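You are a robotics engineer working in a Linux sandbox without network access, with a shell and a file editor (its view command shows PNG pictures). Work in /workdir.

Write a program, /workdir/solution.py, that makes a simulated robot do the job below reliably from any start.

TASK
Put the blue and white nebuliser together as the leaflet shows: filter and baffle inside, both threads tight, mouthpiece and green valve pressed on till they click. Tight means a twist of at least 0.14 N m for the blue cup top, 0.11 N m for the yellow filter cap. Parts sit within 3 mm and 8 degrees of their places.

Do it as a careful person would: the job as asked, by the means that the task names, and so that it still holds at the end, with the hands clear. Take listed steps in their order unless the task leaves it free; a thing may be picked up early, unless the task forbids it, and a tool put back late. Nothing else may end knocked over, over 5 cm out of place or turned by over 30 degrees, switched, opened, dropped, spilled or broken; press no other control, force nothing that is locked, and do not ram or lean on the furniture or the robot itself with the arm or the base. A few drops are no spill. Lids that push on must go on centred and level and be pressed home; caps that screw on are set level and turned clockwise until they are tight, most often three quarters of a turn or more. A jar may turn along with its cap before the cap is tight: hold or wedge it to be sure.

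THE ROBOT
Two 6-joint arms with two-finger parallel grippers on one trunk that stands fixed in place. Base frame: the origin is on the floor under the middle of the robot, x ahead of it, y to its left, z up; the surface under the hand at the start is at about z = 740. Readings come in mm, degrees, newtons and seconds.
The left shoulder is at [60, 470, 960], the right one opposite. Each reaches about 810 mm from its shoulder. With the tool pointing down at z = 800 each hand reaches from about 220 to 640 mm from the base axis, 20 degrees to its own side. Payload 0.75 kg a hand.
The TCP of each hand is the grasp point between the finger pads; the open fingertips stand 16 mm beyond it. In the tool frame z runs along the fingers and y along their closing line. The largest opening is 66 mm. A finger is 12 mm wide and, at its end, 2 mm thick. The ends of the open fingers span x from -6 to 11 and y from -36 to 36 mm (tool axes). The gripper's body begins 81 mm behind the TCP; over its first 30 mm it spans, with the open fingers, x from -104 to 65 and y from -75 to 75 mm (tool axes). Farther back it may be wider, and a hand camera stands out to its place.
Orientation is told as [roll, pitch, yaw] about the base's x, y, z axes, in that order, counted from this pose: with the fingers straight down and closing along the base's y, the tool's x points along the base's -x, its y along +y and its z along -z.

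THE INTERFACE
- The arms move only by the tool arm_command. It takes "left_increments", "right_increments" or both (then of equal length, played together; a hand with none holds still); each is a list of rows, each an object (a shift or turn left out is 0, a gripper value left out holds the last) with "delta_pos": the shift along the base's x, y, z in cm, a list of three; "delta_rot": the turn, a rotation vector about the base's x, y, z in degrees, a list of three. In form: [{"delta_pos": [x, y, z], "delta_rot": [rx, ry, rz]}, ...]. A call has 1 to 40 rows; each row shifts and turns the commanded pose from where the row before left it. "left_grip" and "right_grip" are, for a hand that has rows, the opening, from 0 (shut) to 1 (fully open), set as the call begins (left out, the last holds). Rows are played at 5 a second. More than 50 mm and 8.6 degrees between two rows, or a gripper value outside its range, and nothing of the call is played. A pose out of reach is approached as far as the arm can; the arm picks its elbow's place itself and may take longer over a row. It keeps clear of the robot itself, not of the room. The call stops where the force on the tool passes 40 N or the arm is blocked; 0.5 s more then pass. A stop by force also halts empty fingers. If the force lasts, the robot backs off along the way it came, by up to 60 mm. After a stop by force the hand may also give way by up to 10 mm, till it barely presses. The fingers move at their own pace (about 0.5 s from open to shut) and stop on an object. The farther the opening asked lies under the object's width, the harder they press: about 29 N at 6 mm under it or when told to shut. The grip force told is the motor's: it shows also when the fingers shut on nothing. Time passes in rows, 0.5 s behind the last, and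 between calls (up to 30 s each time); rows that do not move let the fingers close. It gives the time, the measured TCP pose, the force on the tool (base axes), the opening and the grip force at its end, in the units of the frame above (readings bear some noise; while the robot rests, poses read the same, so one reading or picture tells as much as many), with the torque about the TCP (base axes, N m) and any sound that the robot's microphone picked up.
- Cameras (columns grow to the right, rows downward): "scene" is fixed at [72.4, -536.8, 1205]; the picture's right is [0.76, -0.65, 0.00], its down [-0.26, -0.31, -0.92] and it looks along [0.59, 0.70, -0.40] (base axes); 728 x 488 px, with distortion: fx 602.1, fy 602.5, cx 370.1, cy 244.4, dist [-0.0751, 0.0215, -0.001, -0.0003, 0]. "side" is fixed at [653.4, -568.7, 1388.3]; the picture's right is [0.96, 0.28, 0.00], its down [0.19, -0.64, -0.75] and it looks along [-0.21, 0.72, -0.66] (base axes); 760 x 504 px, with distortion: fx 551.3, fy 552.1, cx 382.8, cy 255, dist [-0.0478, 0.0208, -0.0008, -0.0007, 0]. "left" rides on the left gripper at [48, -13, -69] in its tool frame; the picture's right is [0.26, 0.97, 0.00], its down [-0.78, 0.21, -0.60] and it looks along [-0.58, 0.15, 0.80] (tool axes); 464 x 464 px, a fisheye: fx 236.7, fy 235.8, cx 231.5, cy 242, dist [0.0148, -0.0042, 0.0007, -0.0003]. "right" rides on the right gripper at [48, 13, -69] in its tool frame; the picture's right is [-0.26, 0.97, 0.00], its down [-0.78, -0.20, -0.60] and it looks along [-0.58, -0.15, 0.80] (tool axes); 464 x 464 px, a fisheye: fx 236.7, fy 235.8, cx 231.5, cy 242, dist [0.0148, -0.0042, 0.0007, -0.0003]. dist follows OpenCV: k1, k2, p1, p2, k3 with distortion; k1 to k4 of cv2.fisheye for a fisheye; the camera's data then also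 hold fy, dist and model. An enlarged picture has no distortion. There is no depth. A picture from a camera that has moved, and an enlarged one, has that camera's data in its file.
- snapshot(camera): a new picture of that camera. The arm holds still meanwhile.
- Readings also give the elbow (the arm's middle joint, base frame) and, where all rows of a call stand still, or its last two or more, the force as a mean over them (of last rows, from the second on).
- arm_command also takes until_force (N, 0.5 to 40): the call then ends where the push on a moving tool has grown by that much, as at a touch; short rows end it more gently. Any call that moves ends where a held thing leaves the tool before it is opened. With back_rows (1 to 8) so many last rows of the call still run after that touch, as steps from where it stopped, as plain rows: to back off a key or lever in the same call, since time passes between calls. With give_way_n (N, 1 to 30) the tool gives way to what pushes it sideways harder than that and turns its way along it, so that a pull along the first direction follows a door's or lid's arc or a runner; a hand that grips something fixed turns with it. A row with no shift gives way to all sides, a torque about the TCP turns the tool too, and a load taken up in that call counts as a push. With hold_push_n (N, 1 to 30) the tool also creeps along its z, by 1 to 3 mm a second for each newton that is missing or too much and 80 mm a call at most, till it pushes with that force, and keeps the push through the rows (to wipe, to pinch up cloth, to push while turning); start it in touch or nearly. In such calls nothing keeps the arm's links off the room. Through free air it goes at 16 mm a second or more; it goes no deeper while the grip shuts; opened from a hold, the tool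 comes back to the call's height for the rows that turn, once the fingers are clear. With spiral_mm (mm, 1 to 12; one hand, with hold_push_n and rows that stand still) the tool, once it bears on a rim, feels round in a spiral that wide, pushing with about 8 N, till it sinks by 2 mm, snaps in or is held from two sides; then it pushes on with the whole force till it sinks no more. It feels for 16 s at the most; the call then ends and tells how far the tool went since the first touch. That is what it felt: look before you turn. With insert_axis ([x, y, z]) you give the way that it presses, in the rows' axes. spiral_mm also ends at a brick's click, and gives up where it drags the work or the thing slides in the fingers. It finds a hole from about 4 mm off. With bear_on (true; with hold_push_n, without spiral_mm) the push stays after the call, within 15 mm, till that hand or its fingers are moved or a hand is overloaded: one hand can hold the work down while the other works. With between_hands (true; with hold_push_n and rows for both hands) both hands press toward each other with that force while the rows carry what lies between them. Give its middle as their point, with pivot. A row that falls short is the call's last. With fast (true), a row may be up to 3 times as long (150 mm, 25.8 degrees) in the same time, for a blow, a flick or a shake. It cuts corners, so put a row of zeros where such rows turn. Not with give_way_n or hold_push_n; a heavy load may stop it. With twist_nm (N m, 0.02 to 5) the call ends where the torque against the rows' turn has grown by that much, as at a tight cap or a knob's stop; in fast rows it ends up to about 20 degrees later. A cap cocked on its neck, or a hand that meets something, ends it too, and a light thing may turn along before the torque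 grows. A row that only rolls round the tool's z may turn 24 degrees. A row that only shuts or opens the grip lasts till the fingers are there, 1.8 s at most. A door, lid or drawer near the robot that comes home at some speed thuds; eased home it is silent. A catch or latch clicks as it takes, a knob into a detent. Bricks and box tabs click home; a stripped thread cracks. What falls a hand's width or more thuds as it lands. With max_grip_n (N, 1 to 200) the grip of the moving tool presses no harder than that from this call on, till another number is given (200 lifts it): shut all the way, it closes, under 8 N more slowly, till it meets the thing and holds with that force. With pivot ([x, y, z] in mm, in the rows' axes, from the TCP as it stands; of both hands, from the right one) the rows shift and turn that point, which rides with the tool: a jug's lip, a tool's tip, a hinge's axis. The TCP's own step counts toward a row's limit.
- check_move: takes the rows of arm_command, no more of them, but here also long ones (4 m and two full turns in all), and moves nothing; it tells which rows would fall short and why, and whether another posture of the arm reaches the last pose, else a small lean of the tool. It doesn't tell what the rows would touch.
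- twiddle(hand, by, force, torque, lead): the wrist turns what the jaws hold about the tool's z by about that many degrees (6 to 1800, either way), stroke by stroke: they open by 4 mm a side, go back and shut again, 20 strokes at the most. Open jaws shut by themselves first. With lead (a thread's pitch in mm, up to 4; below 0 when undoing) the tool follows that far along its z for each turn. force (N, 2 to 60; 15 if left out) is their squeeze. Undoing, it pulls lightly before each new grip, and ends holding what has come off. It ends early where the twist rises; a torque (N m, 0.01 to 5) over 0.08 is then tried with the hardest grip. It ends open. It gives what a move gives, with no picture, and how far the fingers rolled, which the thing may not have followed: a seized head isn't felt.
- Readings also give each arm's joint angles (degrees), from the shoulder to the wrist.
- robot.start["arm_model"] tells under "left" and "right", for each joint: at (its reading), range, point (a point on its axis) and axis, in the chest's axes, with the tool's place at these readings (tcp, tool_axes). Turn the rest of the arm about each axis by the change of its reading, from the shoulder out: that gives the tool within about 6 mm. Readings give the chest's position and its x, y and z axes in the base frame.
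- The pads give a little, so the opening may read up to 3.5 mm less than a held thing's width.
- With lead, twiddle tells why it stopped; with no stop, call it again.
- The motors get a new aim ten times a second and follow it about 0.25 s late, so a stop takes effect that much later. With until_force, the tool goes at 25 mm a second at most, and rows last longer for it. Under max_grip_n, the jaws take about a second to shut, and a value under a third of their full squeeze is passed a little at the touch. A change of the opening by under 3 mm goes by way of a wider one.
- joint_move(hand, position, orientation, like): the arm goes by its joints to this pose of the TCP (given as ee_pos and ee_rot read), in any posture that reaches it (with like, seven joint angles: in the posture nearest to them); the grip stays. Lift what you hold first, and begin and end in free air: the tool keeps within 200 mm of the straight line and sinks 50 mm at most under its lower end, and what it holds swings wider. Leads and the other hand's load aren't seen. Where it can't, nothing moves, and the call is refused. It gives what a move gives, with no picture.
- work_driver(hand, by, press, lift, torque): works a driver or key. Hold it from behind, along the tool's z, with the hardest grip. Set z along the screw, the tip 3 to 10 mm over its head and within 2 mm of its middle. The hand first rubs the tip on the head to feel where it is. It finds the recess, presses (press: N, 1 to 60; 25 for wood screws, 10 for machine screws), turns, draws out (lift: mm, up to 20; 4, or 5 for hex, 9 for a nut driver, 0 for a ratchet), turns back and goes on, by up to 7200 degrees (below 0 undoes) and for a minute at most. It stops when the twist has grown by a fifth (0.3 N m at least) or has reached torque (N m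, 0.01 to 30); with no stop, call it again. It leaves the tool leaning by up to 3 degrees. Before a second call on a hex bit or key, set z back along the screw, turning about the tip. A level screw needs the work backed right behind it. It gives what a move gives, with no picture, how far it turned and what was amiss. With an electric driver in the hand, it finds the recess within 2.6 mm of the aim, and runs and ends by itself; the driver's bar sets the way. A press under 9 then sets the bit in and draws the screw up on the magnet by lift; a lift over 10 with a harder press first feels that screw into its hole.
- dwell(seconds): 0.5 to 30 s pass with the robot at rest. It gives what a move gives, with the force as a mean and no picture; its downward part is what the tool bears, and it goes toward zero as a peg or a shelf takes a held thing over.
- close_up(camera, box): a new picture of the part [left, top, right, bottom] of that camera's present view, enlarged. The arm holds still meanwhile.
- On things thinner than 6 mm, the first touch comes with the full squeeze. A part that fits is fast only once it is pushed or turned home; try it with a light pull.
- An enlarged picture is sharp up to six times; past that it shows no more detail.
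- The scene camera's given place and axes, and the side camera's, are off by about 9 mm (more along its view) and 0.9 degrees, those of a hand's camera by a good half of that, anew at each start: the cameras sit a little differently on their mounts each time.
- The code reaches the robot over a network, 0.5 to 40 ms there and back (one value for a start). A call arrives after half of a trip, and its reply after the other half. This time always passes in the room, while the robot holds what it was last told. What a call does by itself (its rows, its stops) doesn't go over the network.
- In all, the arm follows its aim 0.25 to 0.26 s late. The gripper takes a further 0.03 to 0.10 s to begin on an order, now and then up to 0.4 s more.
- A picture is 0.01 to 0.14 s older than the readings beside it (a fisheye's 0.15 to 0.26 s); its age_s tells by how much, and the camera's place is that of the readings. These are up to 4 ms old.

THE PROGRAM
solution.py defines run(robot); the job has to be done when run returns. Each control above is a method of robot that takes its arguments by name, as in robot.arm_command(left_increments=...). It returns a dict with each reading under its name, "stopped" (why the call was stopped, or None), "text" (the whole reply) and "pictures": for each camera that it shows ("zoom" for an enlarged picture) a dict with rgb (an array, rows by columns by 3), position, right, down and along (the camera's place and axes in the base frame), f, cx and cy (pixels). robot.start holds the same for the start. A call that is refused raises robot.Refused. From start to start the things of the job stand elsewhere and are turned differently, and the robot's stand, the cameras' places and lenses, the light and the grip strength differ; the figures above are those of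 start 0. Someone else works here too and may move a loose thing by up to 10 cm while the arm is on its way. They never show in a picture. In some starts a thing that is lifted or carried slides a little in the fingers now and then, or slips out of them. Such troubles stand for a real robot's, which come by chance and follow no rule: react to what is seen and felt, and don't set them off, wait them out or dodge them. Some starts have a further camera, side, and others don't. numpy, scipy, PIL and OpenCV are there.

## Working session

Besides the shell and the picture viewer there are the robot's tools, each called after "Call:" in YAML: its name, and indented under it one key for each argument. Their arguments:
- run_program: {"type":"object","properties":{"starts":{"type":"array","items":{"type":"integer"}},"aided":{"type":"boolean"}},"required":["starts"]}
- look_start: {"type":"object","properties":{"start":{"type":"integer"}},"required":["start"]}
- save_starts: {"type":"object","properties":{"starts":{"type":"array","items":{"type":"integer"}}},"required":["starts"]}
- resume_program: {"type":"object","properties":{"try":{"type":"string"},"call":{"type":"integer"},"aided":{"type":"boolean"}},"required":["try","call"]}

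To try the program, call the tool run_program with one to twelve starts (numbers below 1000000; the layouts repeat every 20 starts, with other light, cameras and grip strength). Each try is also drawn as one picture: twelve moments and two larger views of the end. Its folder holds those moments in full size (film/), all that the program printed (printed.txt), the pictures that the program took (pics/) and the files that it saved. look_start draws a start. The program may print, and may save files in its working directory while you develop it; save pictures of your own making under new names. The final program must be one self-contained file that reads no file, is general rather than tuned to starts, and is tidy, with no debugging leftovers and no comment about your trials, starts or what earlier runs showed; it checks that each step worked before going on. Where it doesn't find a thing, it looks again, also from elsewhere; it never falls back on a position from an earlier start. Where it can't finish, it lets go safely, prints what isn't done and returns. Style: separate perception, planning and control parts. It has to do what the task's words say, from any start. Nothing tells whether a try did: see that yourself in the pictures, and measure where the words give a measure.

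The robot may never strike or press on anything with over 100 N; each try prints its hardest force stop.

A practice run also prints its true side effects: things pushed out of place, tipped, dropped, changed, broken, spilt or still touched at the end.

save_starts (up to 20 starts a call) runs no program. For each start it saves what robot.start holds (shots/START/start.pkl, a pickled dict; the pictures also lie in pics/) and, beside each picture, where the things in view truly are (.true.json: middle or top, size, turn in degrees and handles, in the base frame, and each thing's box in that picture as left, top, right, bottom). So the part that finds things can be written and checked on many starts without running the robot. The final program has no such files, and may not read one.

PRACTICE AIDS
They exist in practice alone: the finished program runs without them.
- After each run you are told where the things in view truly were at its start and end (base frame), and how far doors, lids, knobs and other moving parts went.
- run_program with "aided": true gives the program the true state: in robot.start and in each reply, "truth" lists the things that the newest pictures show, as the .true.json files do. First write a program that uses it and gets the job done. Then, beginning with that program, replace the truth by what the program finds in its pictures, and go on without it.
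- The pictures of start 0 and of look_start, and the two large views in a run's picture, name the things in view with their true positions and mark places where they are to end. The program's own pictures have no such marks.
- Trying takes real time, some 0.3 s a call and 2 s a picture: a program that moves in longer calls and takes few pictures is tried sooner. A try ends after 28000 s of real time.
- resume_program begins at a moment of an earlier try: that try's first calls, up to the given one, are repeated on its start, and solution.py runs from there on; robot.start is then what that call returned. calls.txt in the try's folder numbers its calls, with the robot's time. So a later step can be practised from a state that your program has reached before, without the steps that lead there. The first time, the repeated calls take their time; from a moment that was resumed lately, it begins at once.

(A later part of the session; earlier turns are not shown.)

Call:
run_program:
  starts: [0,1,2,4,5,6]
  aided: true

```text
start 0: the program ran to its end; ended at 101 s after 81 calls; force stops 0; side effects: none; picture: runs/030_start0/film.png
truly, at the start (base frame, mm): nebuliser compressor middle [524.0, -33.0, 776.0], turned -98.0 degrees; white air filter middle [505.0, -205.0, 756.0], turned -90.0 degrees; medicine cup middle [590.0, 135.0, 775.0], turned -90.0 degrees; orange baffle middle [508.0, 136.0, 769.0], turned -90.0 degrees; yellow filter cap middle [585.0, -205.0, 757.0], turned -90.0 degrees; blue cup top middle [508.0, 229.0, 764.0], turned -90.0 degrees; white mouthpiece middle [585.0, 228.0, 765.0], turned -90.0 degrees; green valve cap middle [550.0, 184.0, 752.0], turned -90.0 degrees; nebuliser parts tray middle [550.0, 184.0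, 748.0], turned -90.0 degrees; air filter tray middle [545.0, -205.0, 746.0], turned -90.0 degrees
truly, at the end (base frame, mm): nebuliser compressor middle [308.0, -19.0, 776.0], turned -135.0 degrees; white air filter middle [505.0, -205.0, 756.0], turned -90.0 degrees; medicine cup middle [590.0, 135.0, 775.0], turned -90.0 degrees; orange baffle middle [508.0, 136.0, 769.0], turned -90.0 degrees; yellow filter cap middle [585.0, -205.0, 757.0], turned -90.0 degrees; blue cup top middle [508.0, 229.0, 764.0], turned -90.0 degrees; white mouthpiece middle [585.0, 228.0, 765.0], turned -90.0 degrees; green valve cap middle [550.0, 184.0, 752.0], turned -90.0 degrees; air filter tray middle [545.0, -205.0, 746.0], turned -90.0 degrees; nebuliser parts tray middle [550.0, 184.0, 748.0], turned -90.0 degrees
Traceback (most recent call last):
  File "/workdir/dev/harness.py", line 64, in launch
    body(job) if body else job.run()
                           ~~~~~~~^^
  File "/workdir/dev/neb.py", line 1031, in run
    self.fetch_compressor()
    ~~~~~~~~~~~~~~~~~~~~~^^
  File "/workdir/dev/neb.py", line 1115, in fetch_compressor
    raise Trouble('the compressor does not come within reach')
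neb.Trouble: the compressor does not come within reach

start 1: the program ran to its end; ended at 100 s after 81 calls; force stops 0; side effects: none; picture: runs/030_start1/film.png
truly, at the start (base frame, mm): nebuliser compressor middle [518.0, -23.0, 776.0], turned -66.0 degrees; white air filter middle [505.0, -205.0, 756.0], turned -90.0 degrees; medicine cup middle [584.0, 144.0, 775.0], turned -90.0 degrees; orange baffle middle [502.0, 144.0, 769.0], turned -90.0 degrees; yellow filter cap middle [585.0, -205.0, 757.0], turned -90.0 degrees; blue cup top middle [502.0, 237.0, 764.0], turned -90.0 degrees; white mouthpiece middle [579.0, 237.0, 765.0], turned -90.0 degrees; green valve cap middle [544.0, 192.0, 752.0], turned -90.0 degrees; air filter tray middle [545.0, -205.0, 746.0], turned -90.0 degrees; nebuliser parts tray middle [544.0, 192.0, 748.0], turned -90.0 degrees
truly, at the end (base frame, mm): nebuliser compressor middle [319.0, -41.0, 776.0], turned -131.0 degrees; white air filter middle [505.0, -205.0, 756.0], turned -90.0 degrees; medicine cup middle [584.0, 144.0, 775.0], turned -90.0 degrees; orange baffle middle [502.0, 144.0, 769.0], turned -90.0 degrees; yellow filter cap middle [585.0, -205.0, 757.0], turned -90.0 degrees; blue cup top middle [502.0, 237.0, 764.0], turned -90.0 degrees; white mouthpiece middle [579.0, 237.0, 765.0], turned -90.0 degrees; green valve cap middle [544.0, 192.0, 752.0], turned -90.0 degrees; air filter tray middle [545.0, -205.0, 746.0], turned -90.0 degrees; nebuliser parts tray middle [544.0, 192.0, 748.0], turned -90.0 degrees
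Traceback (most recent call last):
  File "/workdir/dev/harness.py", line 64, in launch
    body(job) if body else job.run()
                           ~~~~~~~^^
  File "/workdir/dev/neb.py", line 1031, in run
    self.fetch_compressor()
    ~~~~~~~~~~~~~~~~~~~~~^^
  File "/workdir/dev/neb.py", line 1115, in fetch_compressor
    raise Trouble('the compressor does not come within reach')
neb.Trouble: the compressor does not come within reach

start 2: the program ran to its end; ended at 103 s after 81 calls; force stops 0; side effects: none; picture: runs/030_start2/film.png
truly, at the start (base frame, mm): nebuliser compressor middle [547.0, -27.0, 776.0], turned -105.0 degrees; white air filter middle [505.0, -205.0, 756.0], turned -90.0 degrees; medicine cup middle [588.0, 152.0, 775.0], turned -86.0 degrees; orange baffle middle [506.0, 147.0, 769.0], turned -86.0 degrees; yellow filter cap middle [585.0, -205.0, 757.0], turned -90.0 degrees; blue cup top middle [501.0, 239.0, 764.0], turned -86.0 degrees; white mouthpiece middle [577.0, 244.0, 765.0], turned -86.0 degrees; green valve cap middle [545.0, 197.0, 752.0], turned -86.0 degrees; nebuliser parts tray middle [545.0, 197.0, 748.0], turned -86.0 degrees; air filter tray middle [545.0, -205.0, 746.0], turned -90.0 degrees
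truly, at the end (base frame, mm): nebuliser compressor middle [309.0, -23.0, 776.0], turned -143.0 degrees; white air filter middle [505.0, -205.0, 756.0], turned -90.0 degrees; medicine cup middle [588.0, 152.0, 775.0], turned -86.0 degrees; orange baffle middle [506.0, 147.0, 769.0], turned -86.0 degrees; yellow filter cap middle [585.0, -205.0, 757.0], turned -90.0 degrees; blue cup top middle [501.0, 239.0, 764.0], turned -86.0 degrees; white mouthpiece middle [577.0, 244.0, 765.0], turned -86.0 degrees; green valve cap middle [545.0, 197.0, 752.0], turned -86.0 degrees; air filter tray middle [545.0, -205.0, 746.0], turned -90.0 degrees; nebuliser parts tray middle [545.0, 197.0, 748.0], turned -86.0 degrees
Traceback (most recent call last):
  File "/workdir/dev/harness.py", line 64, in launch
    body(job) if body else job.run()
                           ~~~~~~~^^
  File "/workdir/dev/neb.py", line 1031, in run
    self.fetch_compressor()
    ~~~~~~~~~~~~~~~~~~~~~^^
  File "/workdir/dev/neb.py", line 1115, in fetch_compressor
    raise Trouble('the compressor does not come within reach')
neb.Trouble: the compressor does not come within reach

start 4: the program ran to its end; ended at 33 s after 27 calls; force stops 0; side effects: none; picture: runs/030_start4/film.png
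truly, at the start (base frame, mm): nebuliser compressor middle [529.0, -17.0, 776.0], turned -104.0 degrees; white air filter middle [505.0, -205.0, 756.0], turned -90.0 degrees; medicine cup middle [585.0, 147.0, 775.0], turned -90.0 degrees; orange baffle middle [503.0, 147.0, 769.0], turned -90.0 degrees; yellow filter cap middle [585.0, -205.0, 757.0], turned -90.0 degrees; blue cup top middle [503.0, 240.0, 764.0], turned -90.0 degrees; white mouthpiece middle [580.0, 240.0, 765.0], turned -90.0 degrees; green valve cap middle [545.0, 195.0, 752.0], turned -90.0 degrees; air filter tray middle [545.0, -205.0, 746.0], turned -90.0 degrees
truly, at the end (base frame, mm): nebuliser compressor middle [428.0, -32.0, 776.0], turned -138.0 degrees; white air filter middle [505.0, -205.0, 756.0], turned -90.0 degrees; medicine cup middle [585.0, 147.0, 775.0], turned -90.0 degrees; orange baffle middle [503.0, 147.0, 769.0], turned -90.0 degrees; yellow filter cap middle [585.0, -205.0, 757.0], turned -90.0 degrees; blue cup top middle [503.0, 240.0, 764.0], turned -90.0 degrees; white mouthpiece middle [580.0, 240.0, 765.0], turned -90.0 degrees; green valve cap middle [545.0, 195.0, 752.0], turned -90.0 degrees; air filter tray middle [545.0, -205.0, 746.0], turned -90.0 degrees; nebuliser parts tray middle [545.0, 195.0, 748.0], turned -90.0 degrees
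~~~~~~^^^^^^^^^^^^^^^^^^^^^^^^^^^^^^^^^^^^^^
  File "/workdir/dev/neb.py", line 857, in move
    self.follow(self.line(goal, pace), **options)
    ~~~~~~~~~~~^^^^^^^^^^^^^^^^^^^^^^^^^^^^^^^^^^
  File "/workdir/dev/neb.py", line 831, in follow
    self.send(self.aims(path), **options)
    ~~~~~~~~~^^^^^^^^^^^^^^^^^^^^^^^^^^^^
  File "/workdir/dev/neb.py", line 810, in send
    raise Stopped(f'the {self.side} hand was stopped: {self.reply["stopped"]}')
neb.Stopped: the right hand was stopped: stopped in row 5 (right hand): the held thing left the tool; the commanded pose is now the measured one

start 5: the program ran to its end; ended at 34 s after 27 calls; force stops 0; side effects: none; picture: runs/030_start5/film.png
truly, at the start (base frame, mm): nebuliser compressor middle [535.0, -30.0, 776.0], turned -107.0 degrees; white air filter middle [505.0, -205.0, 756.0], turned -90.0 degrees; medicine cup middle [585.0, 147.0, 775.0], turned -90.0 degrees; orange baffle middle [503.0, 147.0, 769.0], turned -90.0 degrees; yellow filter cap middle [585.0, -205.0, 757.0], turned -90.0 degrees; blue cup top middle [503.0, 240.0, 764.0], turned -90.0 degrees; white mouthpiece middle [580.0, 240.0, 765.0], turned -90.0 degrees; green valve cap middle [545.0, 195.0, 752.0], turned -90.0 degrees; nebuliser parts tray middle [545.0, 195.0, 748.0], turned -90.0 degrees; air filter tray middle [545.0, -205.0, 746.0], turned -90.0 degrees
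truly, at the end (base frame, mm): nebuliser compressor middle [353.0, -36.0, 776.0], turned -151.0 degrees; white air filter middle [505.0, -205.0, 756.0], turned -90.0 degrees; medicine cup middle [585.0, 147.0, 775.0], turned -90.0 degrees; orange baffle middle [503.0, 147.0, 769.0], turned -90.0 degrees; yellow filter cap middle [585.0, -205.0, 757.0], turned -90.0 degrees; blue cup top middle [503.0, 240.0, 764.0], turned -90.0 degrees; white mouthpiece middle [580.0, 240.0, 765.0], turned -90.0 degrees; green valve cap middle [545.0, 195.0, 752.0], turned -90.0 degrees; air filter tray middle [545.0, -205.0, 746.0], turned -90.0 degrees; nebuliser parts tray middle [545.0, 195.0, 748.0], turned -90.0 degrees
~~~~~^^^^^^^^^^^^^^^^^^^^^^^^^^^^^^^^^^^^^^
  File "/workdir/dev/neb.py", line 857, in move
    self.follow(self.line(goal, pace), **options)
    ~~~~~~~~~~~^^^^^^^^^^^^^^^^^^^^^^^^^^^^^^^^^^
  File "/workdir/dev/neb.py", line 831, in follow
    self.send(self.aims(path), **options)
    ~~~~~~~~~^^^^^^^^^^^^^^^^^^^^^^^^^^^^
  File "/workdir/dev/neb.py", line 810, in send
    raise Stopped(f'the {self.side} hand was stopped: {self.reply["stopped"]}')
neb.Stopped: the right hand was stopped: stopped in row 13 (right hand): the held thing left the tool; the commanded pose is now the measured one

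start 6: the program ran to its end; ended at 102 s after 81 calls; force stops 0; side effects: none; picture: runs/030_start6/film.png
truly, at the start (base frame, mm): nebuliser compressor middle [564.0, -37.0, 776.0], turned -81.0 degrees; white air filter middle [505.0, -205.0, 756.0], turned -90.0 degrees; medicine cup middle [585.0, 147.0, 775.0], turned -90.0 degrees; orange baffle middle [503.0, 147.0, 769.0], turned -90.0 degrees; yellow filter cap middle [585.0, -205.0, 757.0], turned -90.0 degrees; blue cup top middle [503.0, 240.0, 764.0], turned -90.0 degrees; white mouthpiece middle [580.0, 240.0, 765.0], turned -90.0 degrees; green valve cap middle [545.0, 195.0, 752.0], turned -90.0 degrees; nebuliser parts tray middle [545.0, 195.0, 748.0], turned -90.0 degrees; air filter tray middle [545.0, -205.0, 746.0], turned -90.0 degrees
truly, at the end (base frame, mm): nebuliser compressor middle [329.0, -45.0, 776.0], turned -113.0 degrees; white air filter middle [505.0, -205.0, 756.0], turned -90.0 degrees; medicine cup middle [585.0, 147.0, 775.0], turned -90.0 degrees; orange baffle middle [503.0, 147.0, 769.0], turned -90.0 degrees; yellow filter cap middle [585.0, -205.0, 757.0], turned -90.0 degrees; blue cup top middle [503.0, 240.0, 764.0], turned -90.0 degrees; white mouthpiece middle [580.0, 240.0, 765.0], turned -90.0 degrees; green valve cap middle [545.0, 195.0, 752.0], turned -90.0 degrees; air filter tray middle [545.0, -205.0, 746.0], turned -90.0 degrees; nebuliser parts tray middle [545.0, 195.0, 748.0], turned -90.0 degrees
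Traceback (most recent call last):
  File "/workdir/dev/harness.py", line 64, in launch
    body(job) if body else job.run()
                           ~~~~~~~^^
  File "/workdir/dev/neb.py", line 1031, in run
    self.fetch_compressor()
    ~~~~~~~~~~~~~~~~~~~~~^^
  File "/workdir/dev/neb.py", line 1115, in fetch_compressor
    raise Trouble('the compressor does not come within reach')
neb.Trouble: the compressor does not come within reach
```

```bash
cd /workdir; wc -l src/*.py dev/*.py; cat src/g_job.py
```

```text
    91 src/a_geometry.py
   234 src/b_shapes.py
   197 src/c_vision.py
   164 src/d_world.py
   255 src/e_control.py
    64 src/f_plan.py
   274 src/g_job.py
    72 dev/bundle.py
    36 dev/exp0.py
    25 dev/fing_data.py
    36 dev/fing_fit.py
    15 dev/gview.py
    66 dev/harness.py
    25 dev/joints.py
    41 dev/kin.py
    10 dev/mont.py
  1279 dev/neb.py
    20 dev/rect.py
    55 dev/shapes.py
    33 dev/util.py
   216 dev/vis.py
  3208 total
# ======================================================================================================
# The job
# ======================================================================================================

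HELD = (1.2, 0.4, 0.8, 1.2, 1.2, 1.0)
SLID = (1.0, 0.1, 1.0, 1.5, 1.5, 1.5)
MOUNTED = (0.5, 0.5, 0.7, 1.0, 1.0, 3.0)
COVERS = {'cap': 'filter', 'top': 'baffle'}
TIGHT = 0.25


def require(condition, complaint):
    if not condition:
        raise Trouble(complaint)


class Job:
    def __init__(self, robot):
        self.world = World(('left', 'right'))
        self.left, self.right = (Arm(robot, side, self.world) for side in ('left', 'right'))

    def run(self):
        left, right = self.left, self.right
        self.calibrate(left)
        self.calibrate(right)
        self.fetch_compressor()
        save(self, 'fetched')
        right.move(tool_at((470, -190, 890)))
        self.look(right, 'filter', 'cap')
        self.fit('filter')
        self.fit('cap')
        self.screw_cap()
        right.move(parked(right))
        save(self, 'captight')
        left.move(tool_at((310, 30, 900)))
        self.look(left, 'compressor')
        left.move(tool_at((470, 190, 900)))
        self.look(left, 'cup', 'baffle', 'top', 'mouthpiece', 'valve')
        self.fit('cup')
        self.fit('baffle')
        self.fit('top')
        self.tighten_top()
        save(self, 'toptight')
        self.fit('mouthpiece')
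        self.fit('valve')
        left.move(parked(left))

    def look(self, arm, *wanted, radius=120):
        """Takes a picture and updates the world; seeks the wanted things if they are not where they were."""
        world = self.world
        sight = Sight(world, arm, arm.view())
        seen = sight.fit(list(world.parent))
        for name in wanted:
            if name not in seen and world.parent.get(name) is None:
                known = name in world.parent
                centre = world.pose(name)[:3, 3] if known else carry(sight.camera(), (0, 0, 270))
                if sight.seek(name, centre, radius if known else 260):
                    seen.append(name)
        return seen

    def calibrate(self, arm):
        arm.renew_aim()
        arm.move(parked(arm), opening=30)
        views = [(arm.view(), arm.opening)]
        arm.grip(FULL_OPENING)
        views.append((arm.view(), arm.opening))
        arm.mount, score = fit_mount(views, arm.mount)

    def approach(self, arm, name, pose, heights, opening):
        """Comes down toward the tool pose that pose() gives, looking at a thing till it has stayed put."""
        for height in heights:
            for _ in range(4):
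                expected = pose()
                arm.move(shift(z=height) @ expected, opening=opening)
                require(name in self.look(arm, name), f'the {name} does not show')
                if np.linalg.norm(gap(expected, pose())[:3]) < (12 if height == heights[0] else 3):
                    break
                arm.rise(heights[0] - height + 5)
            else:
                raise Trouble(f'the {name} does not stay put')

    def fetch_compressor(self):
        arm, world = self.right, self.world
        arm.move(tool_at((390, -70, 920)))
        self.look(arm, 'compressor')

        def grasp():
            return reaching(arm, carry(world.pose('compressor'), SOCKET_AT + (DECK + 4.5) * UP), (4, 0, TIP), spare=60)

        for _ in range(4):
            if np.linalg.norm(carry(world.pose('compressor'), HOLDER_AT)[:2] - STATION) < 14:
                return
            self.approach(arm, 'compressor', grasp, (70, 30), 50)
            arm.move(grasp(), 8)
            arm.grip(0)
            socket = carry(world.pose('compressor'), SOCKET_AT)
            way = STATION - carry(world.pose('compressor'), HOLDER_AT)[:2]
            swing = upright(socket, 0.04 * way[0]) @ frame(origin=-socket)
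            way = STATION - carry(swing @ world.pose('compressor'), HOLDER_AT)[:2]
            way += 3 * unit(way)
            hold, start = inverse(arm.pose) @ swing @ world.pose('compressor'), arm.pose
            for step in ((0.6 * way[0], 0), way):
                arm.move(shift(*step) @ start, 12, learning=0)
            arm.relax()
            arm.grip(45)
            world.stand('compressor', arm.pose @ hold)
            arm.rise(40)
            arm.move(tool_at((305, -60, 890)), opening=66)
            self.look(arm, 'compressor')
        raise Trouble('the compressor does not come within reach')

    def grasp(self, arm, name, pose, point, clearances=(45, 8)):
        """Puts the open fingers round a part; pose gives the tool's pose for that."""
        part = PARTS[name]
        self.approach(arm, name, pose, [tallness(name) + clearance - part.grip for clearance in clearances],
                      part.width + 22)
        arm.move(shift(z=7) @ pose(), 6)
        arm.settle(pose(), point, 0.8)

    def pick(self, name):
        world, part = self.world, PARTS[name]
        arm = getattr(self, part.side)
        point = (1.5, 0, TIP)

        def grasp():
            pose = world.pose(name)
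            yaw = wrapped(yaw_of(pose) + 90) if name == 'mouthpiece' else None
            return reaching(arm, carry(pose, part.grip * UP), point, yaw, 110 - part.grip)

        self.grasp(arm, name, grasp, point)
        hold = inverse(arm.pose) @ world.pose(name)
        arm.grip(0)
        require(-4 < arm.opening - part.width < 1.5, f'the {name} is not between the fingers')
        hold[1, 3] = 0
        world.put(name, arm.pose @ hold, HELD, arm)
        arm.rise(25, 5)
        self.look_at_held(arm, name)

    def look_at_held(self, arm, name):
        self.world.loosen(name, SLID)
        seen = self.look(arm, 'compressor') if self.world.pose(name)[0, 3] < 420 else self.look(arm)
        require(name in seen, f'the {name} does not show in the hand')

    def regrip(self, arm, name, yaw, clearances=(8,)):
        point = (0.8, 0, TIP)
        self.grasp(arm, name, lambda: tool_at(carry(self.world.pose(name), PARTS[name].grip * UP), yaw, 0, point),
                   point, clearances)

    def seat(self, name, height):
        """The pose of a part at this height over what it goes onto."""
        part = PARTS[name]
        return self.world.pose(part.onto) @ frame(origin=part.axis + height * UP)

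    def height(self, name):
        return (inverse(self.seat(name, 0)) @ self.world.pose(name))[2, 3]

    def set_down(self, name):
        world, part = self.world, PARTS[name]
        arm = getattr(self, part.side)

        def goal(height):
            hold = inverse(arm.pose) @ world.pose(name)
            place = self.seat(name, height)[:3, 3]
            if name == 'mouthpiece':
                yaw = yaw_of(world.pose('compressor'))
            else:
                yaw = -20 * arm.sign + yaw_of(world.pose(name)) - yaw_of(arm.pose)
            return upright(place, yaw) @ inverse(hold), hold[:3, 3]

        high = goal(max(part.entry, tallness(part.onto) if part.onto in PARTS else 0) + 25)[0]
        arm.move(shift(z=min(high[2, 3], 880) - arm.pose[2, 3]) @ between(arm.pose, high, 0.1))
        arm.move(shift(z=high[2, 3] - between(arm.pose, high, 0.4)[2, 3]) @ between(arm.pose, high, 0.4))
        arm.move(high)
        self.look_at_held(arm, name)
        for _ in range(4):
            arm.move(goal(part.entry + 8)[0], 6)
            self.look_at_held(arm, name)
            arm.settle(*goal(part.entry + 2.5))
            self.where(arm, name)
            plunge, arm.snaps = Plunge(arm), 0
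            plunge.sink(self.height(name) - part.rest + 4)
            self.where(arm, name, 'sunk')
            if self.height(name) < (part.entry + part.rest) / 2:
                return plunge
            arm.relax()
            arm.rise(part.entry + 8 - self.height(name), 4)
        raise Trouble(f'the {name} does not go on')

    def fit(self, name):
        part = PARTS[name]
        arm = getattr(self, part.side)
        self.pick(name)
        plunge = self.set_down(name)
        if name in ('mouthpiece', 'valve'):
            for force in (12, 16, 20):
                if force == 12 or not arm.snaps:
                    plunge.press(force)
            require(arm.snaps, f'the {name} does not click')
        require(self.height(name) < part.rest + 2.5, f'the {name} sits too high')
        arm.relax()
        if name == 'top':
            arm.twiddle(540, TIGHT)
        self.release(arm, name, part.seat + 1 if name == 'top' else part.rest)
        save(self, name)

    def release(self, arm, name, height):
        part, world = PARTS[name], self.world
        seat = self.seat(name, height)
        world.put(name, seat @ upright((0, 0, 0), yaw_of(world.pose(name)) - yaw_of(seat)), MOUNTED, part.onto)
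        if name in COVERS:
            world.forget(COVERS[name])
        arm.grip(part.width + 16)
        arm.rise(tallness(name) - part.grip + 25, 6)
        if not arm.aim_known:
            arm.renew_aim()
        require(name in self.look(arm), f'the {name} does not show in its place')

    def screw_cap(self):
        arm, turned, tight = self.right, 0, False
        self.regrip(arm, 'cap', 20)
        arm.relax()
        while not tight and turned < 1500:
            rolled, tight = arm.twiddle(900, TIGHT)
            turned += max(rolled, 200)
        self.release(arm, 'cap', PARTS['cap'].seat)
        require(tight and turned > 500, 'the cap is not tight')

    def tighten_top(self):
        holder, turner, world = self.left, self.right, self.world
        holder.move(shift(y=110, z=30) @ holder.pose)
        holder.move(shift(z=40) @ side_grasp(world.pose('cup')) @ shift(z=-130), opening=FULL_OPENING)
        for back in (80, 35):
            holder.move(side_grasp(world.pose('cup')) @ shift(z=-back), 15)
            require('top' in self.look(holder), 'the top does not show from the side')
        holder.move(side_grasp(world.pose('cup')), 5)
        holder.relax()
        holder.grip(0)
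        require(36.5 < holder.opening < 41, 'the cup is not between the fingers')
        turner.move(tool_at(carry(world.pose('top'), (0, 0, 0)) + (0, -130, 130), 112))
        self.regrip(turner, 'top', 112, (45, 8))
        turner.relax()
        start = turner.aim
        for _ in range(16):
            turner.grip(0)
            tight = turner.wring(45, TIGHT)
            if tight:
                turner.send([turner.aim + 4 * np.eye(6)[ROLL]], 2)
                log('      twist', turner.torque)
                if turner.torque[2] > TIGHT:
                    break
            turner.grip(56)
            turner.send([start])
        turner.relax()
        turner.grip(60)
        turner.rise(70, 8)
        turner.move(shift(y=-130) @ turner.pose)
        turner.renew_aim()
        turner.move(parked(turner))
        holder.grip(FULL_OPENING)
        holder.move(holder.pose @ shift(z=-50), 10)
        world.put('top', self.seat('top', PARTS['top'].seat), MOUNTED, 'cup')
        self.look(holder)
        holder.move(shift(y=70, z=80) @ holder.pose)
        holder.move(tool_at((400, 170, 930)))
        require(tight, 'the top is not tight')

    def where(self, arm, name, tag=''):
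        rel = inverse(self.seat(name, 0)) @ self.world.pose(name)
        t = arm.robot.truth.get(name)
        log('      ', tag, name, rel[:3, 3], 'tilt', np.degrees(rel[:2, 2]), t and (t['centre'], t['foot_top_z'], t['yaw'], t.get('tilt')))


def run(robot):
    Job(robot).run()
```

```bash
cd /workdir; cat src/e_control.py src/f_plan.py
```

```text
# ======================================================================================================
# Control
# ======================================================================================================

MOVING_JOINTS = [0, 1, 3, 4, 5, 6]
ROLL = 5                                                # the one among them that rolls the tool
PLAY = np.array([0.13, 0.88, 0.3, 0.2, 0.25, 0.2])      # how far each joint trails its aim through friction
SAG = np.array([0, -0.85, -1.0, 0, 0.35, 0])            # how far its aim lies off under the arm's weight
RUN_UP = np.array([0.4, 0.5, 0.6, 0, -1.1, 0])          # a short way down, on which each of these joints slides
STIFFNESS = np.array([4.0, 4.7, 4.0, 1.7, 1.7, 1.7])    # N m a degree
FULL_OPENING = 66.0
PITCH = 2.0


class Stopped(Trouble):
    """The robot ended a move early."""


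class Chain:
    """The kinematics of one arm."""

    def __init__(self, model, chest):
        self.zero = np.array(model['at'])[MOVING_JOINTS]
        self.limits = np.array(model['range'])[MOVING_JOINTS]
        self.points = carry(chest, model['point'])[MOVING_JOINTS]
        self.axes = unit(np.array(model['axis'])[MOVING_JOINTS] @ chest[:3, :3].T)
        self.tool = chest @ frame_of_axes(model['tool_axes'], model['tcp'])

    def links(self, joints):
        links = [np.eye(4)]
        for point, axis, angle in zip(self.points, self.axes, joints - self.zero):
            rotation = turn(axis * angle)
            links.append(links[-1] @ frame(rotation, point - rotation @ point))
        return links

    def pose(self, joints):
        return self.links(joints)[-1] @ self.tool

    def jacobian(self, joints, point):
        """How a point that rides with the tool shifts and turns for a degree of each joint."""
        links = self.links(joints)
        axes = np.array([link[:3, :3] @ axis for link, axis in zip(links, self.axes)])
        points = np.array([carry(link, on_axis) for link, on_axis in zip(links, self.points)])
        return np.vstack([np.radians(np.cross(axes, point - points).T), axes.T])

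    def nearest(self, goal, near):
        joints = np.array(near, float)
        for _ in range(40):
            pose = self.pose(joints)
            jacobian = self.jacobian(joints, pose[:3, 3])
            step = np.linalg.solve(jacobian.T @ jacobian + 1e-4 * np.eye(6), jacobian.T @ gap(pose, goal))
            joints += step * min(1, 12 / (abs(step).max() + 1e-9))
            if abs(step).max() < 1e-3:
                break
        return joints

    def solve(self, goal, near):
        joints = self.nearest(goal, near)
        inside = (joints > self.limits[:, 0] + 1) & (joints < self.limits[:, 1] - 1)
        if abs(gap(self.pose(joints), goal)).max() > 0.2 or not inside[:ROLL].all():
            raise Trouble('a pose is out of reach')
        return joints


class Arm:
    """Moves one hand to true poses, making up for the friction of its joints."""

    def __init__(self, robot, side, world):
        self.robot, self.side, self.world = robot, side, world
        self.sign = 1 if side == 'left' else -1
        start = robot.start
        self.chain = Chain(start['arm_model'][side], frame_of_axes(start['chest axes'], start['chest position']))
        self.snaps = 0
        self.note(start)
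        self.sag = SAG.copy()
        self.lose_aim()
        picture = start['pictures'][side]
        camera = frame_of_axes([picture[axis] for axis in ('right', 'down', 'along')], picture['position'])
        self.mount = inverse(self.chain.pose(self.joints)) @ camera

    def note(self, reply):
        side = self.side
        rotation = Rotation.from_euler('xyz', reply[side + '_ee_rot'], degrees=True).as_matrix() @ TOOL_DOWN
        self.joints = self.chain.nearest(frame(rotation, reply[side + '_ee_pos']),
                                         np.array(reply[side + '_joint angles'])[MOVING_JOINTS])
        self.opening = reply[side + '_gripper_width']
        self.force = np.array(reply[side + '_wrist_force'])
        self.torque = np.array(reply[side + '_torque'])
        self.reply = reply
        self.snaps += 'snap' in reply.get('heard', '')

    @property
    def pose(self):
        return self.world.pose(self)

    def lose_aim(self):
        """Notes that the robot has set the motors' aim by itself."""
        self.aim, self.aim_known = self.joints + self.sag, False

    def renew_aim(self):
        """In free air, gives the motors an aim that is known exactly."""
        self.aim = self.joints + self.sag
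        pose = self.chain.pose(self.aim)
        angles = Rotation.from_matrix(pose[:3, :3] @ TOOL_DOWN).as_euler('xyz', degrees=True)
        self.note(self.robot.joint_move(hand=self.side, position=pose[:3, 3].tolist(), orientation=angles.tolist(),
                                        like=np.insert(self.aim, 2, 0).tolist()))
        self.aim_known = True

    def send(self, aims, rests=0, **options):
        """Plays rows that lead the motors through these joint aims."""
        rows = []
        for aim in aims:
            step = self.chain.jacobian(aim, self.chain.pose(aim)[:3, 3]) @ (aim - self.aim)
            count = int(max(np.linalg.norm(step[:3]) / 44, np.linalg.norm(step[3:]) / 8)) + 1
            poses = [self.chain.pose(joints) for joints in np.linspace(self.aim, aim, count + 1)]
            rows += [{'delta_pos': (step[:3] / 10).tolist(), 'delta_rot': step[3:].tolist()}
                     for step in map(gap, poses, poses[1:])]
            self.aim = aim
        rows += rests * [{}]
        for first in range(0, len(rows), 40):
            self.note(self.robot.arm_command(**{self.side + '_increments': rows[first:first + 40]}, **options))
            if self.reply['stopped']:
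                self.lose_aim()
                raise Stopped(f'the {self.side} hand was stopped: {self.reply["stopped"]}')

    def aims(self, path):
        """The aims that draw the joints through these readings in spite of their friction."""
        previous, aims = self.joints, []
        lead = self.aim - self.sag - previous
        moving = abs(np.array(path) - previous).max(0) > 0.12
        for joints in path:
            step = joints - previous
            before, lead = lead, np.where(moving & (abs(step) > 0.01), np.sign(step) * PLAY, lead)
            if (abs(lead - before) > 0.8 * PLAY).any():
                aims.append(previous + self.sag + lead)
            aims.append(joints + self.sag + lead)
            previous = joints
        return aims

    def follow(self, path, learning=1.0, **options):
        """Goes through these joint readings; joints that slid at the end tell how far they sag."""
        run = np.zeros(6)
        for step in np.diff([self.joints, *path], axis=0):
            run = np.where(run * step < 0, step, run + step)
        self.send(self.aims(path), **options)
        self.sag += learning * (abs(run) > 0.35) * (path[-1] - self.joints)

    def strain(self, push):
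        """How far the joints' aims have to lie ahead for the tool to push with this force."""
        return np.degrees(push @ self.chain.jacobian(self.joints, self.pose[:3, 3])[:3]) / 1000 / STIFFNESS

    def line(self, goal, pace):
        """Joint readings along a straight way to goal, slowing toward the end."""
        start = self.pose
        step = gap(start, goal)
        length = max(np.linalg.norm(step[:3]), np.linalg.norm(step[3:]) * pace / 6.5)
        strides = [min(2.0, pace)]
        while sum(strides) < length:
            strides.append(min(2.2 * strides[-1], pace))
        shares, path = np.cumsum(strides[::-1]) / sum(strides), [self.joints]
        for share in shares:
            path.append(self.world.joints(self, between(start, goal, share), path[-1]))
        path = np.array(path[1:])
        path[:, ROLL] += shares * (wrapped(path[-1, ROLL]) - path[-1, ROLL])
        path[:, ROLL] = np.clip(path[:, ROLL], *self.chain.limits[ROLL] * 0.995)
        return path

    def move(self, goal, pace=30.0, opening=None, **options):
        if opening is not None:
            options[self.side + '_grip'] = min(opening / FULL_OPENING, 1.0)
        self.follow(self.line(goal, pace), **options)

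    def rise(self, height, pace=12.0, **options):
        self.move(shift(z=height) @ self.pose, pace, **options)

    def settle(self, goal, point, tolerance=0.5):
        """Brings a point of the tool to where it is at the pose goal.

        The joints stick and slip on small steps, so every try backs off and takes the same short run-up.
        """
        place, used = carry(goal, point), RUN_UP != 0
        for tries in range(12):
            pose = self.pose
            here = carry(pose, point)
            jacobian = self.chain.jacobian(self.joints, here)
            matrix = np.vstack([jacobian[:3], jacobian[3:, 4] @ jacobian[3:]])[:, used]
            error = np.r_[place - here, jacobian[3:, 4] @ gap(pose, goal)[3:]]
            wanted = self.joints.copy()
            wanted[used] += np.linalg.solve(matrix, error)
            self.follow([wanted - share * RUN_UP for share in (1, 0.65, 0.3, 0.08, 0)], learning=1 / (tries + 1.7))
            miss = place - carry(self.pose, point)
            log('         settle miss', miss, 'turn', gap(self.pose, goal)[3:])
            if np.linalg.norm(miss * (1, 1, 0.4)) < tolerance + 0.07 * tries:
                break

    def relax(self):
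        """Takes all push off whatever the hand touches."""
        self.send([self.joints + self.sag])

    def wring(self, angle, torque):
        """Turns what the fingers hold clockwise, by that angle at most; tells whether the twist rose to torque."""
        step = -self.sign * 1.5 * np.eye(6)[ROLL]
        try:
            self.send([self.aim + k * step for k in range(1, round(angle / 1.5) + 1)], twist_nm=torque)
        except Stopped:
            if 'torque' not in self.reply['stopped']:
                raise
            return True
        return False

    def twiddle(self, angle, torque):
        """Screws on what the fingers hold; tells how far they rolled and whether the twist rose to torque."""
        self.note(self.robot.twiddle(hand=self.side, by=angle, lead=PITCH, torque=torque))
        self.lose_aim()
        return self.reply['fingers rolled'], 'twist' in (self.reply['stopped'] or '')

    def grip(self, opening, **options):
        self.send([], 1, **{self.side + '_grip': min(opening / FULL_OPENING, 1.0)}, **options)

    def view(self):
        self.send([], 1)
        return View(self.robot.snapshot(camera=self.side)['pictures'][self.side])


class Plunge:
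    """The way straight down from where an arm has just settled."""

    def __init__(self, arm):
        self.arm, self.start, self.lead = arm, arm.pose, arm.aim - arm.joints
        self.lead[0] -= PLAY[0]     # the first joint has no way to go, and would creep

    @property
    def depth(self):
        return self.start[2, 3] - self.arm.pose[2, 3]

    def aim(self, depth):
        return self.arm.world.joints(self.arm, shift(z=-depth) @ self.start, self.arm.joints) + self.lead

    def press(self, force):
        """Presses down with this force; tells how far that moved the tool."""
        before = self.depth
        self.arm.send(np.linspace(self.arm.aim, self.aim(before) + self.arm.strain(-force * UP), 4)[1:], 1)
        log('         press %d' % force, gap(self.start, self.arm.pose), self.arm.force)
        return self.depth - before

    def sink(self, depth):
        """Goes down to this depth or till it is held up; a light push eases a part over a chamfer."""
        while self.depth < depth - 1:
            before = self.depth
            self.arm.send([self.aim(before + step) for step in (2, 4)])
            log('         sink', gap(self.start, self.arm.pose), self.arm.force)
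            if self.depth < before + 1 and self.press(7) < 1:
                break


# ======================================================================================================
# Planning
# ======================================================================================================

TIP = 15.5            # how far the fingertips stand beyond the TCP
HAND_LENGTH = 200.0   # from the wrist to the TCP
EASY_REACH = 578.0    # from the shoulder to the wrist
STATION = np.array([332.0, 6.0])   # a place for the cup's holder that both hands reach with their fingers down


class Part(NamedTuple):
    side: str         # the hand that fits it
    width: float      # between the fingers
    grip: float       # height of the fingertips over its foot
    onto: str         # what it is fitted to
    axis: np.ndarray  # where on that thing
    entry: float      # height of its foot there when it begins to go on
    rest: float       # when it has been set down
    seat: float       # and when it is home


PARTS = {
    'filter': Part('right', 16, 14, 'compressor', SOCKET_AT, 73, 62, 62),
    'cap': Part('right', 32, 8, 'compressor', SOCKET_AT, 86, 66.7, 62.3),
    'cup': Part('left', 41, 35, 'compressor', HOLDER_AT, 62, 46, 46),
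    'baffle': Part('left', 10, 39, 'cup', np.zeros(3), 46, 27.5, 27.5),
    'top': Part('left', 45, 4, 'cup', np.zeros(3), 77, 55.5, 52),
    'mouthpiece': Part('left', 26, 14, 'top', np.zeros(3), 40, 28, 28),
    'valve': Part('left', 22, 4, 'mouthpiece', np.zeros(3), 43, 34, 34),
}


def tallness(name):
    return max(z for _, z, _ in PROFILES[name][1])


def tool_at(place, yaw=0.0, lean=0.0, point=(0, 0, 0)):
    """The tool with its point at place: fingers down, turned by yaw, and leaning away along its heading."""
    return frame(turn(yaw * UP) @ turn((0, -lean, 0)) @ TOOL_DOWN, place) @ frame(origin=-np.array(point, float))


def heading(arm, place):
    way = place - arm.chain.points[1]
    return np.degrees(np.arctan2(way[1], way[0]))


def reaching(arm, place, point, yaw=None, spare=0.0):
    """The most upright pose in which the arm easily brings a point of its tool to place."""
    for lean in range(0, 70, 2):
        pose = tool_at(place, heading(arm, place) if yaw is None else yaw, lean, point)
        if np.linalg.norm(carry(pose, (0, 0, -HAND_LENGTH)) + spare * UP - arm.chain.points[1]) < EASY_REACH:
            return pose
    raise Trouble(f'the {arm.side} hand cannot reach {np.round(place)}')


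def parked(arm):
    return tool_at((270, 290 * arm.sign, 960))


def side_grasp(cup):
    """The left hand round the cup's body, from the left and with its camera up, so that the top is free."""
    return tool_at(carry(cup, 33 * UP), 90, -70, (4.5, 0, TIP - 6))
```

```bash
cd /workdir; cat dev/harness.py; cat dev/build.sh; ls runs | tail -20
```

```text
"""dev wrapper: logs calls, saves overlays, checkpoints"""
import sys,os,pickle,time,builtins,traceback,json
import numpy as np, cv2
import neb
from neb import *
np.set_printoptions(suppress=True,precision=1,linewidth=220)
NAMES={'nebuliser compressor':'compressor','white air filter':'filter','medicine cup':'cup','orange baffle':'baffle','yellow filter cap':'cap','blue cup top':'top','white mouthpiece':'mouthpiece','green valve cap':'valve'}
def log(*a):
    with open('log.txt','a') as f: builtins.print(*a,file=f)
neb.log=log
class Rob:
    def __init__(s,r): s.r=r; s.start=r.start; s.Refused=r.Refused; s.n=0; s.L=[('start',{},r.start)]; s.truth={}; s.t=0
    def __getattr__(s,n):
        def f(**k):
            r=getattr(s.r,n)(**k); s.n+=1; s.L.append((n,k,r))
            for t in r.get('truth') or []:
                if t['name'] in NAMES: s.truth[NAMES[t['name']]]=t
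            if 'left_ee_pos' in r:
                s.t=r['t']; h=k.get('hand') or ('left' if 'left_increments' in k else 'right')
                extra=[l[:200] for l in r['text'].split('\n') if l and not any(l.startswith(p) for p in ('t:','left_','right_','chest','left joints','right joints','truth'))]
                opts={a:(round(b,2) if isinstance(b,float) else b) for a,b in k.items() if 'increments' not in a}
                log('  #%d %.1f %s %s'%(s.n,r['t'],h[0],n if n!='arm_command' else len(k[h+'_increments'])),r[h+'_ee_pos'],r[h+'_ee_rot'],'F',r[h+'_wrist_force'],'T',r[h+'_torque'],'w',r[h+'_gripper_width'],r[h+'_grip_force'],opts or '',extra or '')
            return r
        return f
def tpose(n,t):
    p=upright((*t['centre'][:2],t['foot_top_z'][0]),t['yaw'])
    return p@shift(y=17) if n=='mouthpiece' else p
def overlay(sight,up=2):
    v=sight.view; im=cv2.resize(v.rgb,None,fx=up,fy=up,interpolation=cv2.INTER_CUBIC); cam=inverse(sight.camera())
    for n,o in sight.outlines.items():
        if n not in sight.world.parent or not len(o.edges): continue
        uv=(v.project(carry(cam@sight.world.pose(n),o.edges[:,POINT]))+.5)*up-.5
        for p,c,k in zip(uv,o.trust,o.edges[:,KEY]):
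            cv2.circle(im,(int(p[0]*8),int(p[1]*8)),7,((0,255,0) if k.any() else (0,255,255)) if c>.4 else (255,0,0),-1,cv2.LINE_AA,3)
    return im
LAST=[None]
_init=Sight.__init__
def init(s,*a,**k): _init(s,*a,**k); LAST[0]=s
Sight.__init__=init
_look=Job.look
def look(s,arm,*w,**k):
    t0=time.process_time(); seen=_look(s,arm,*w,**k); S=LAST[0]; R=arm.robot; W=s.world
    os.makedirs('ov',exist_ok=True); cv2.imwrite('ov/%03d.jpg'%R.n,overlay(S)[...,::-1],[cv2.IMWRITE_JPEG_QUALITY,92])
    log('LOOK #%d %s %s %.1fs'%(R.n,arm.side,w,time.process_time()-t0),'err',W.mean[W.slots[arm.side]])
    for n,o in S.outlines.items():
        if o.shown<.1 or n not in W.parent: continue
        p=W.pose(n); t=R.truth.get(n); par=W.parent[n]
        rel=inverse(W.pose(par))@p
        log('     %s%-10s sh %.2f sc %.2f'%('+' if n in seen else '-',n,o.shown,o.score),p[:3,3],'yaw %.1f'%yaw_of(p),
            ('in %s %s tilt %s'%(getattr(par,'side',par),rel[:3,3],np.degrees(rel[:2,2])) if par is not None else ''),
            ('TRUE %s yaw %s tilt %s'%(tpose(n,t)[:3,3],t['yaw'],t.get('tilt')) if t else ''))
    return seen
Job.look=look
def save(job,tag):
    R=job.left.robot; job.left.robot=job.right.robot=None
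    pickle.dump((R.n,job),open('ck_%s.pkl'%tag,'wb')); job.left.robot=job.right.robot=R; log('CHECKPOINT',tag,R.n)
neb.save=save
def launch(robot,body=None,ck=None):
    R=Rob(robot)
    try:
        if ck:
            R.n,job=pickle.load(open(ck,'rb')); job.left.robot=job.right.robot=R
        else: job=Job(R)
        body(job) if body else job.run()
    except Exception: log(traceback.format_exc()); print(traceback.format_exc()[-600:])
    finally: pickle.dump(R.L,open('log.pkl','wb'))
#!/bin/bash
cat /workdir/src/[a-g]_*.py > /workdir/dev/neb.py
016_start3
017_start3
018_start3
019_start3
020_start3
021_start3
022_start3
023_start3
024_start0
025_start0
026_start7
027_start7
028_start7
029_start7
030_start0
030_start1
030_start2
030_start4
030_start5
030_start6
```

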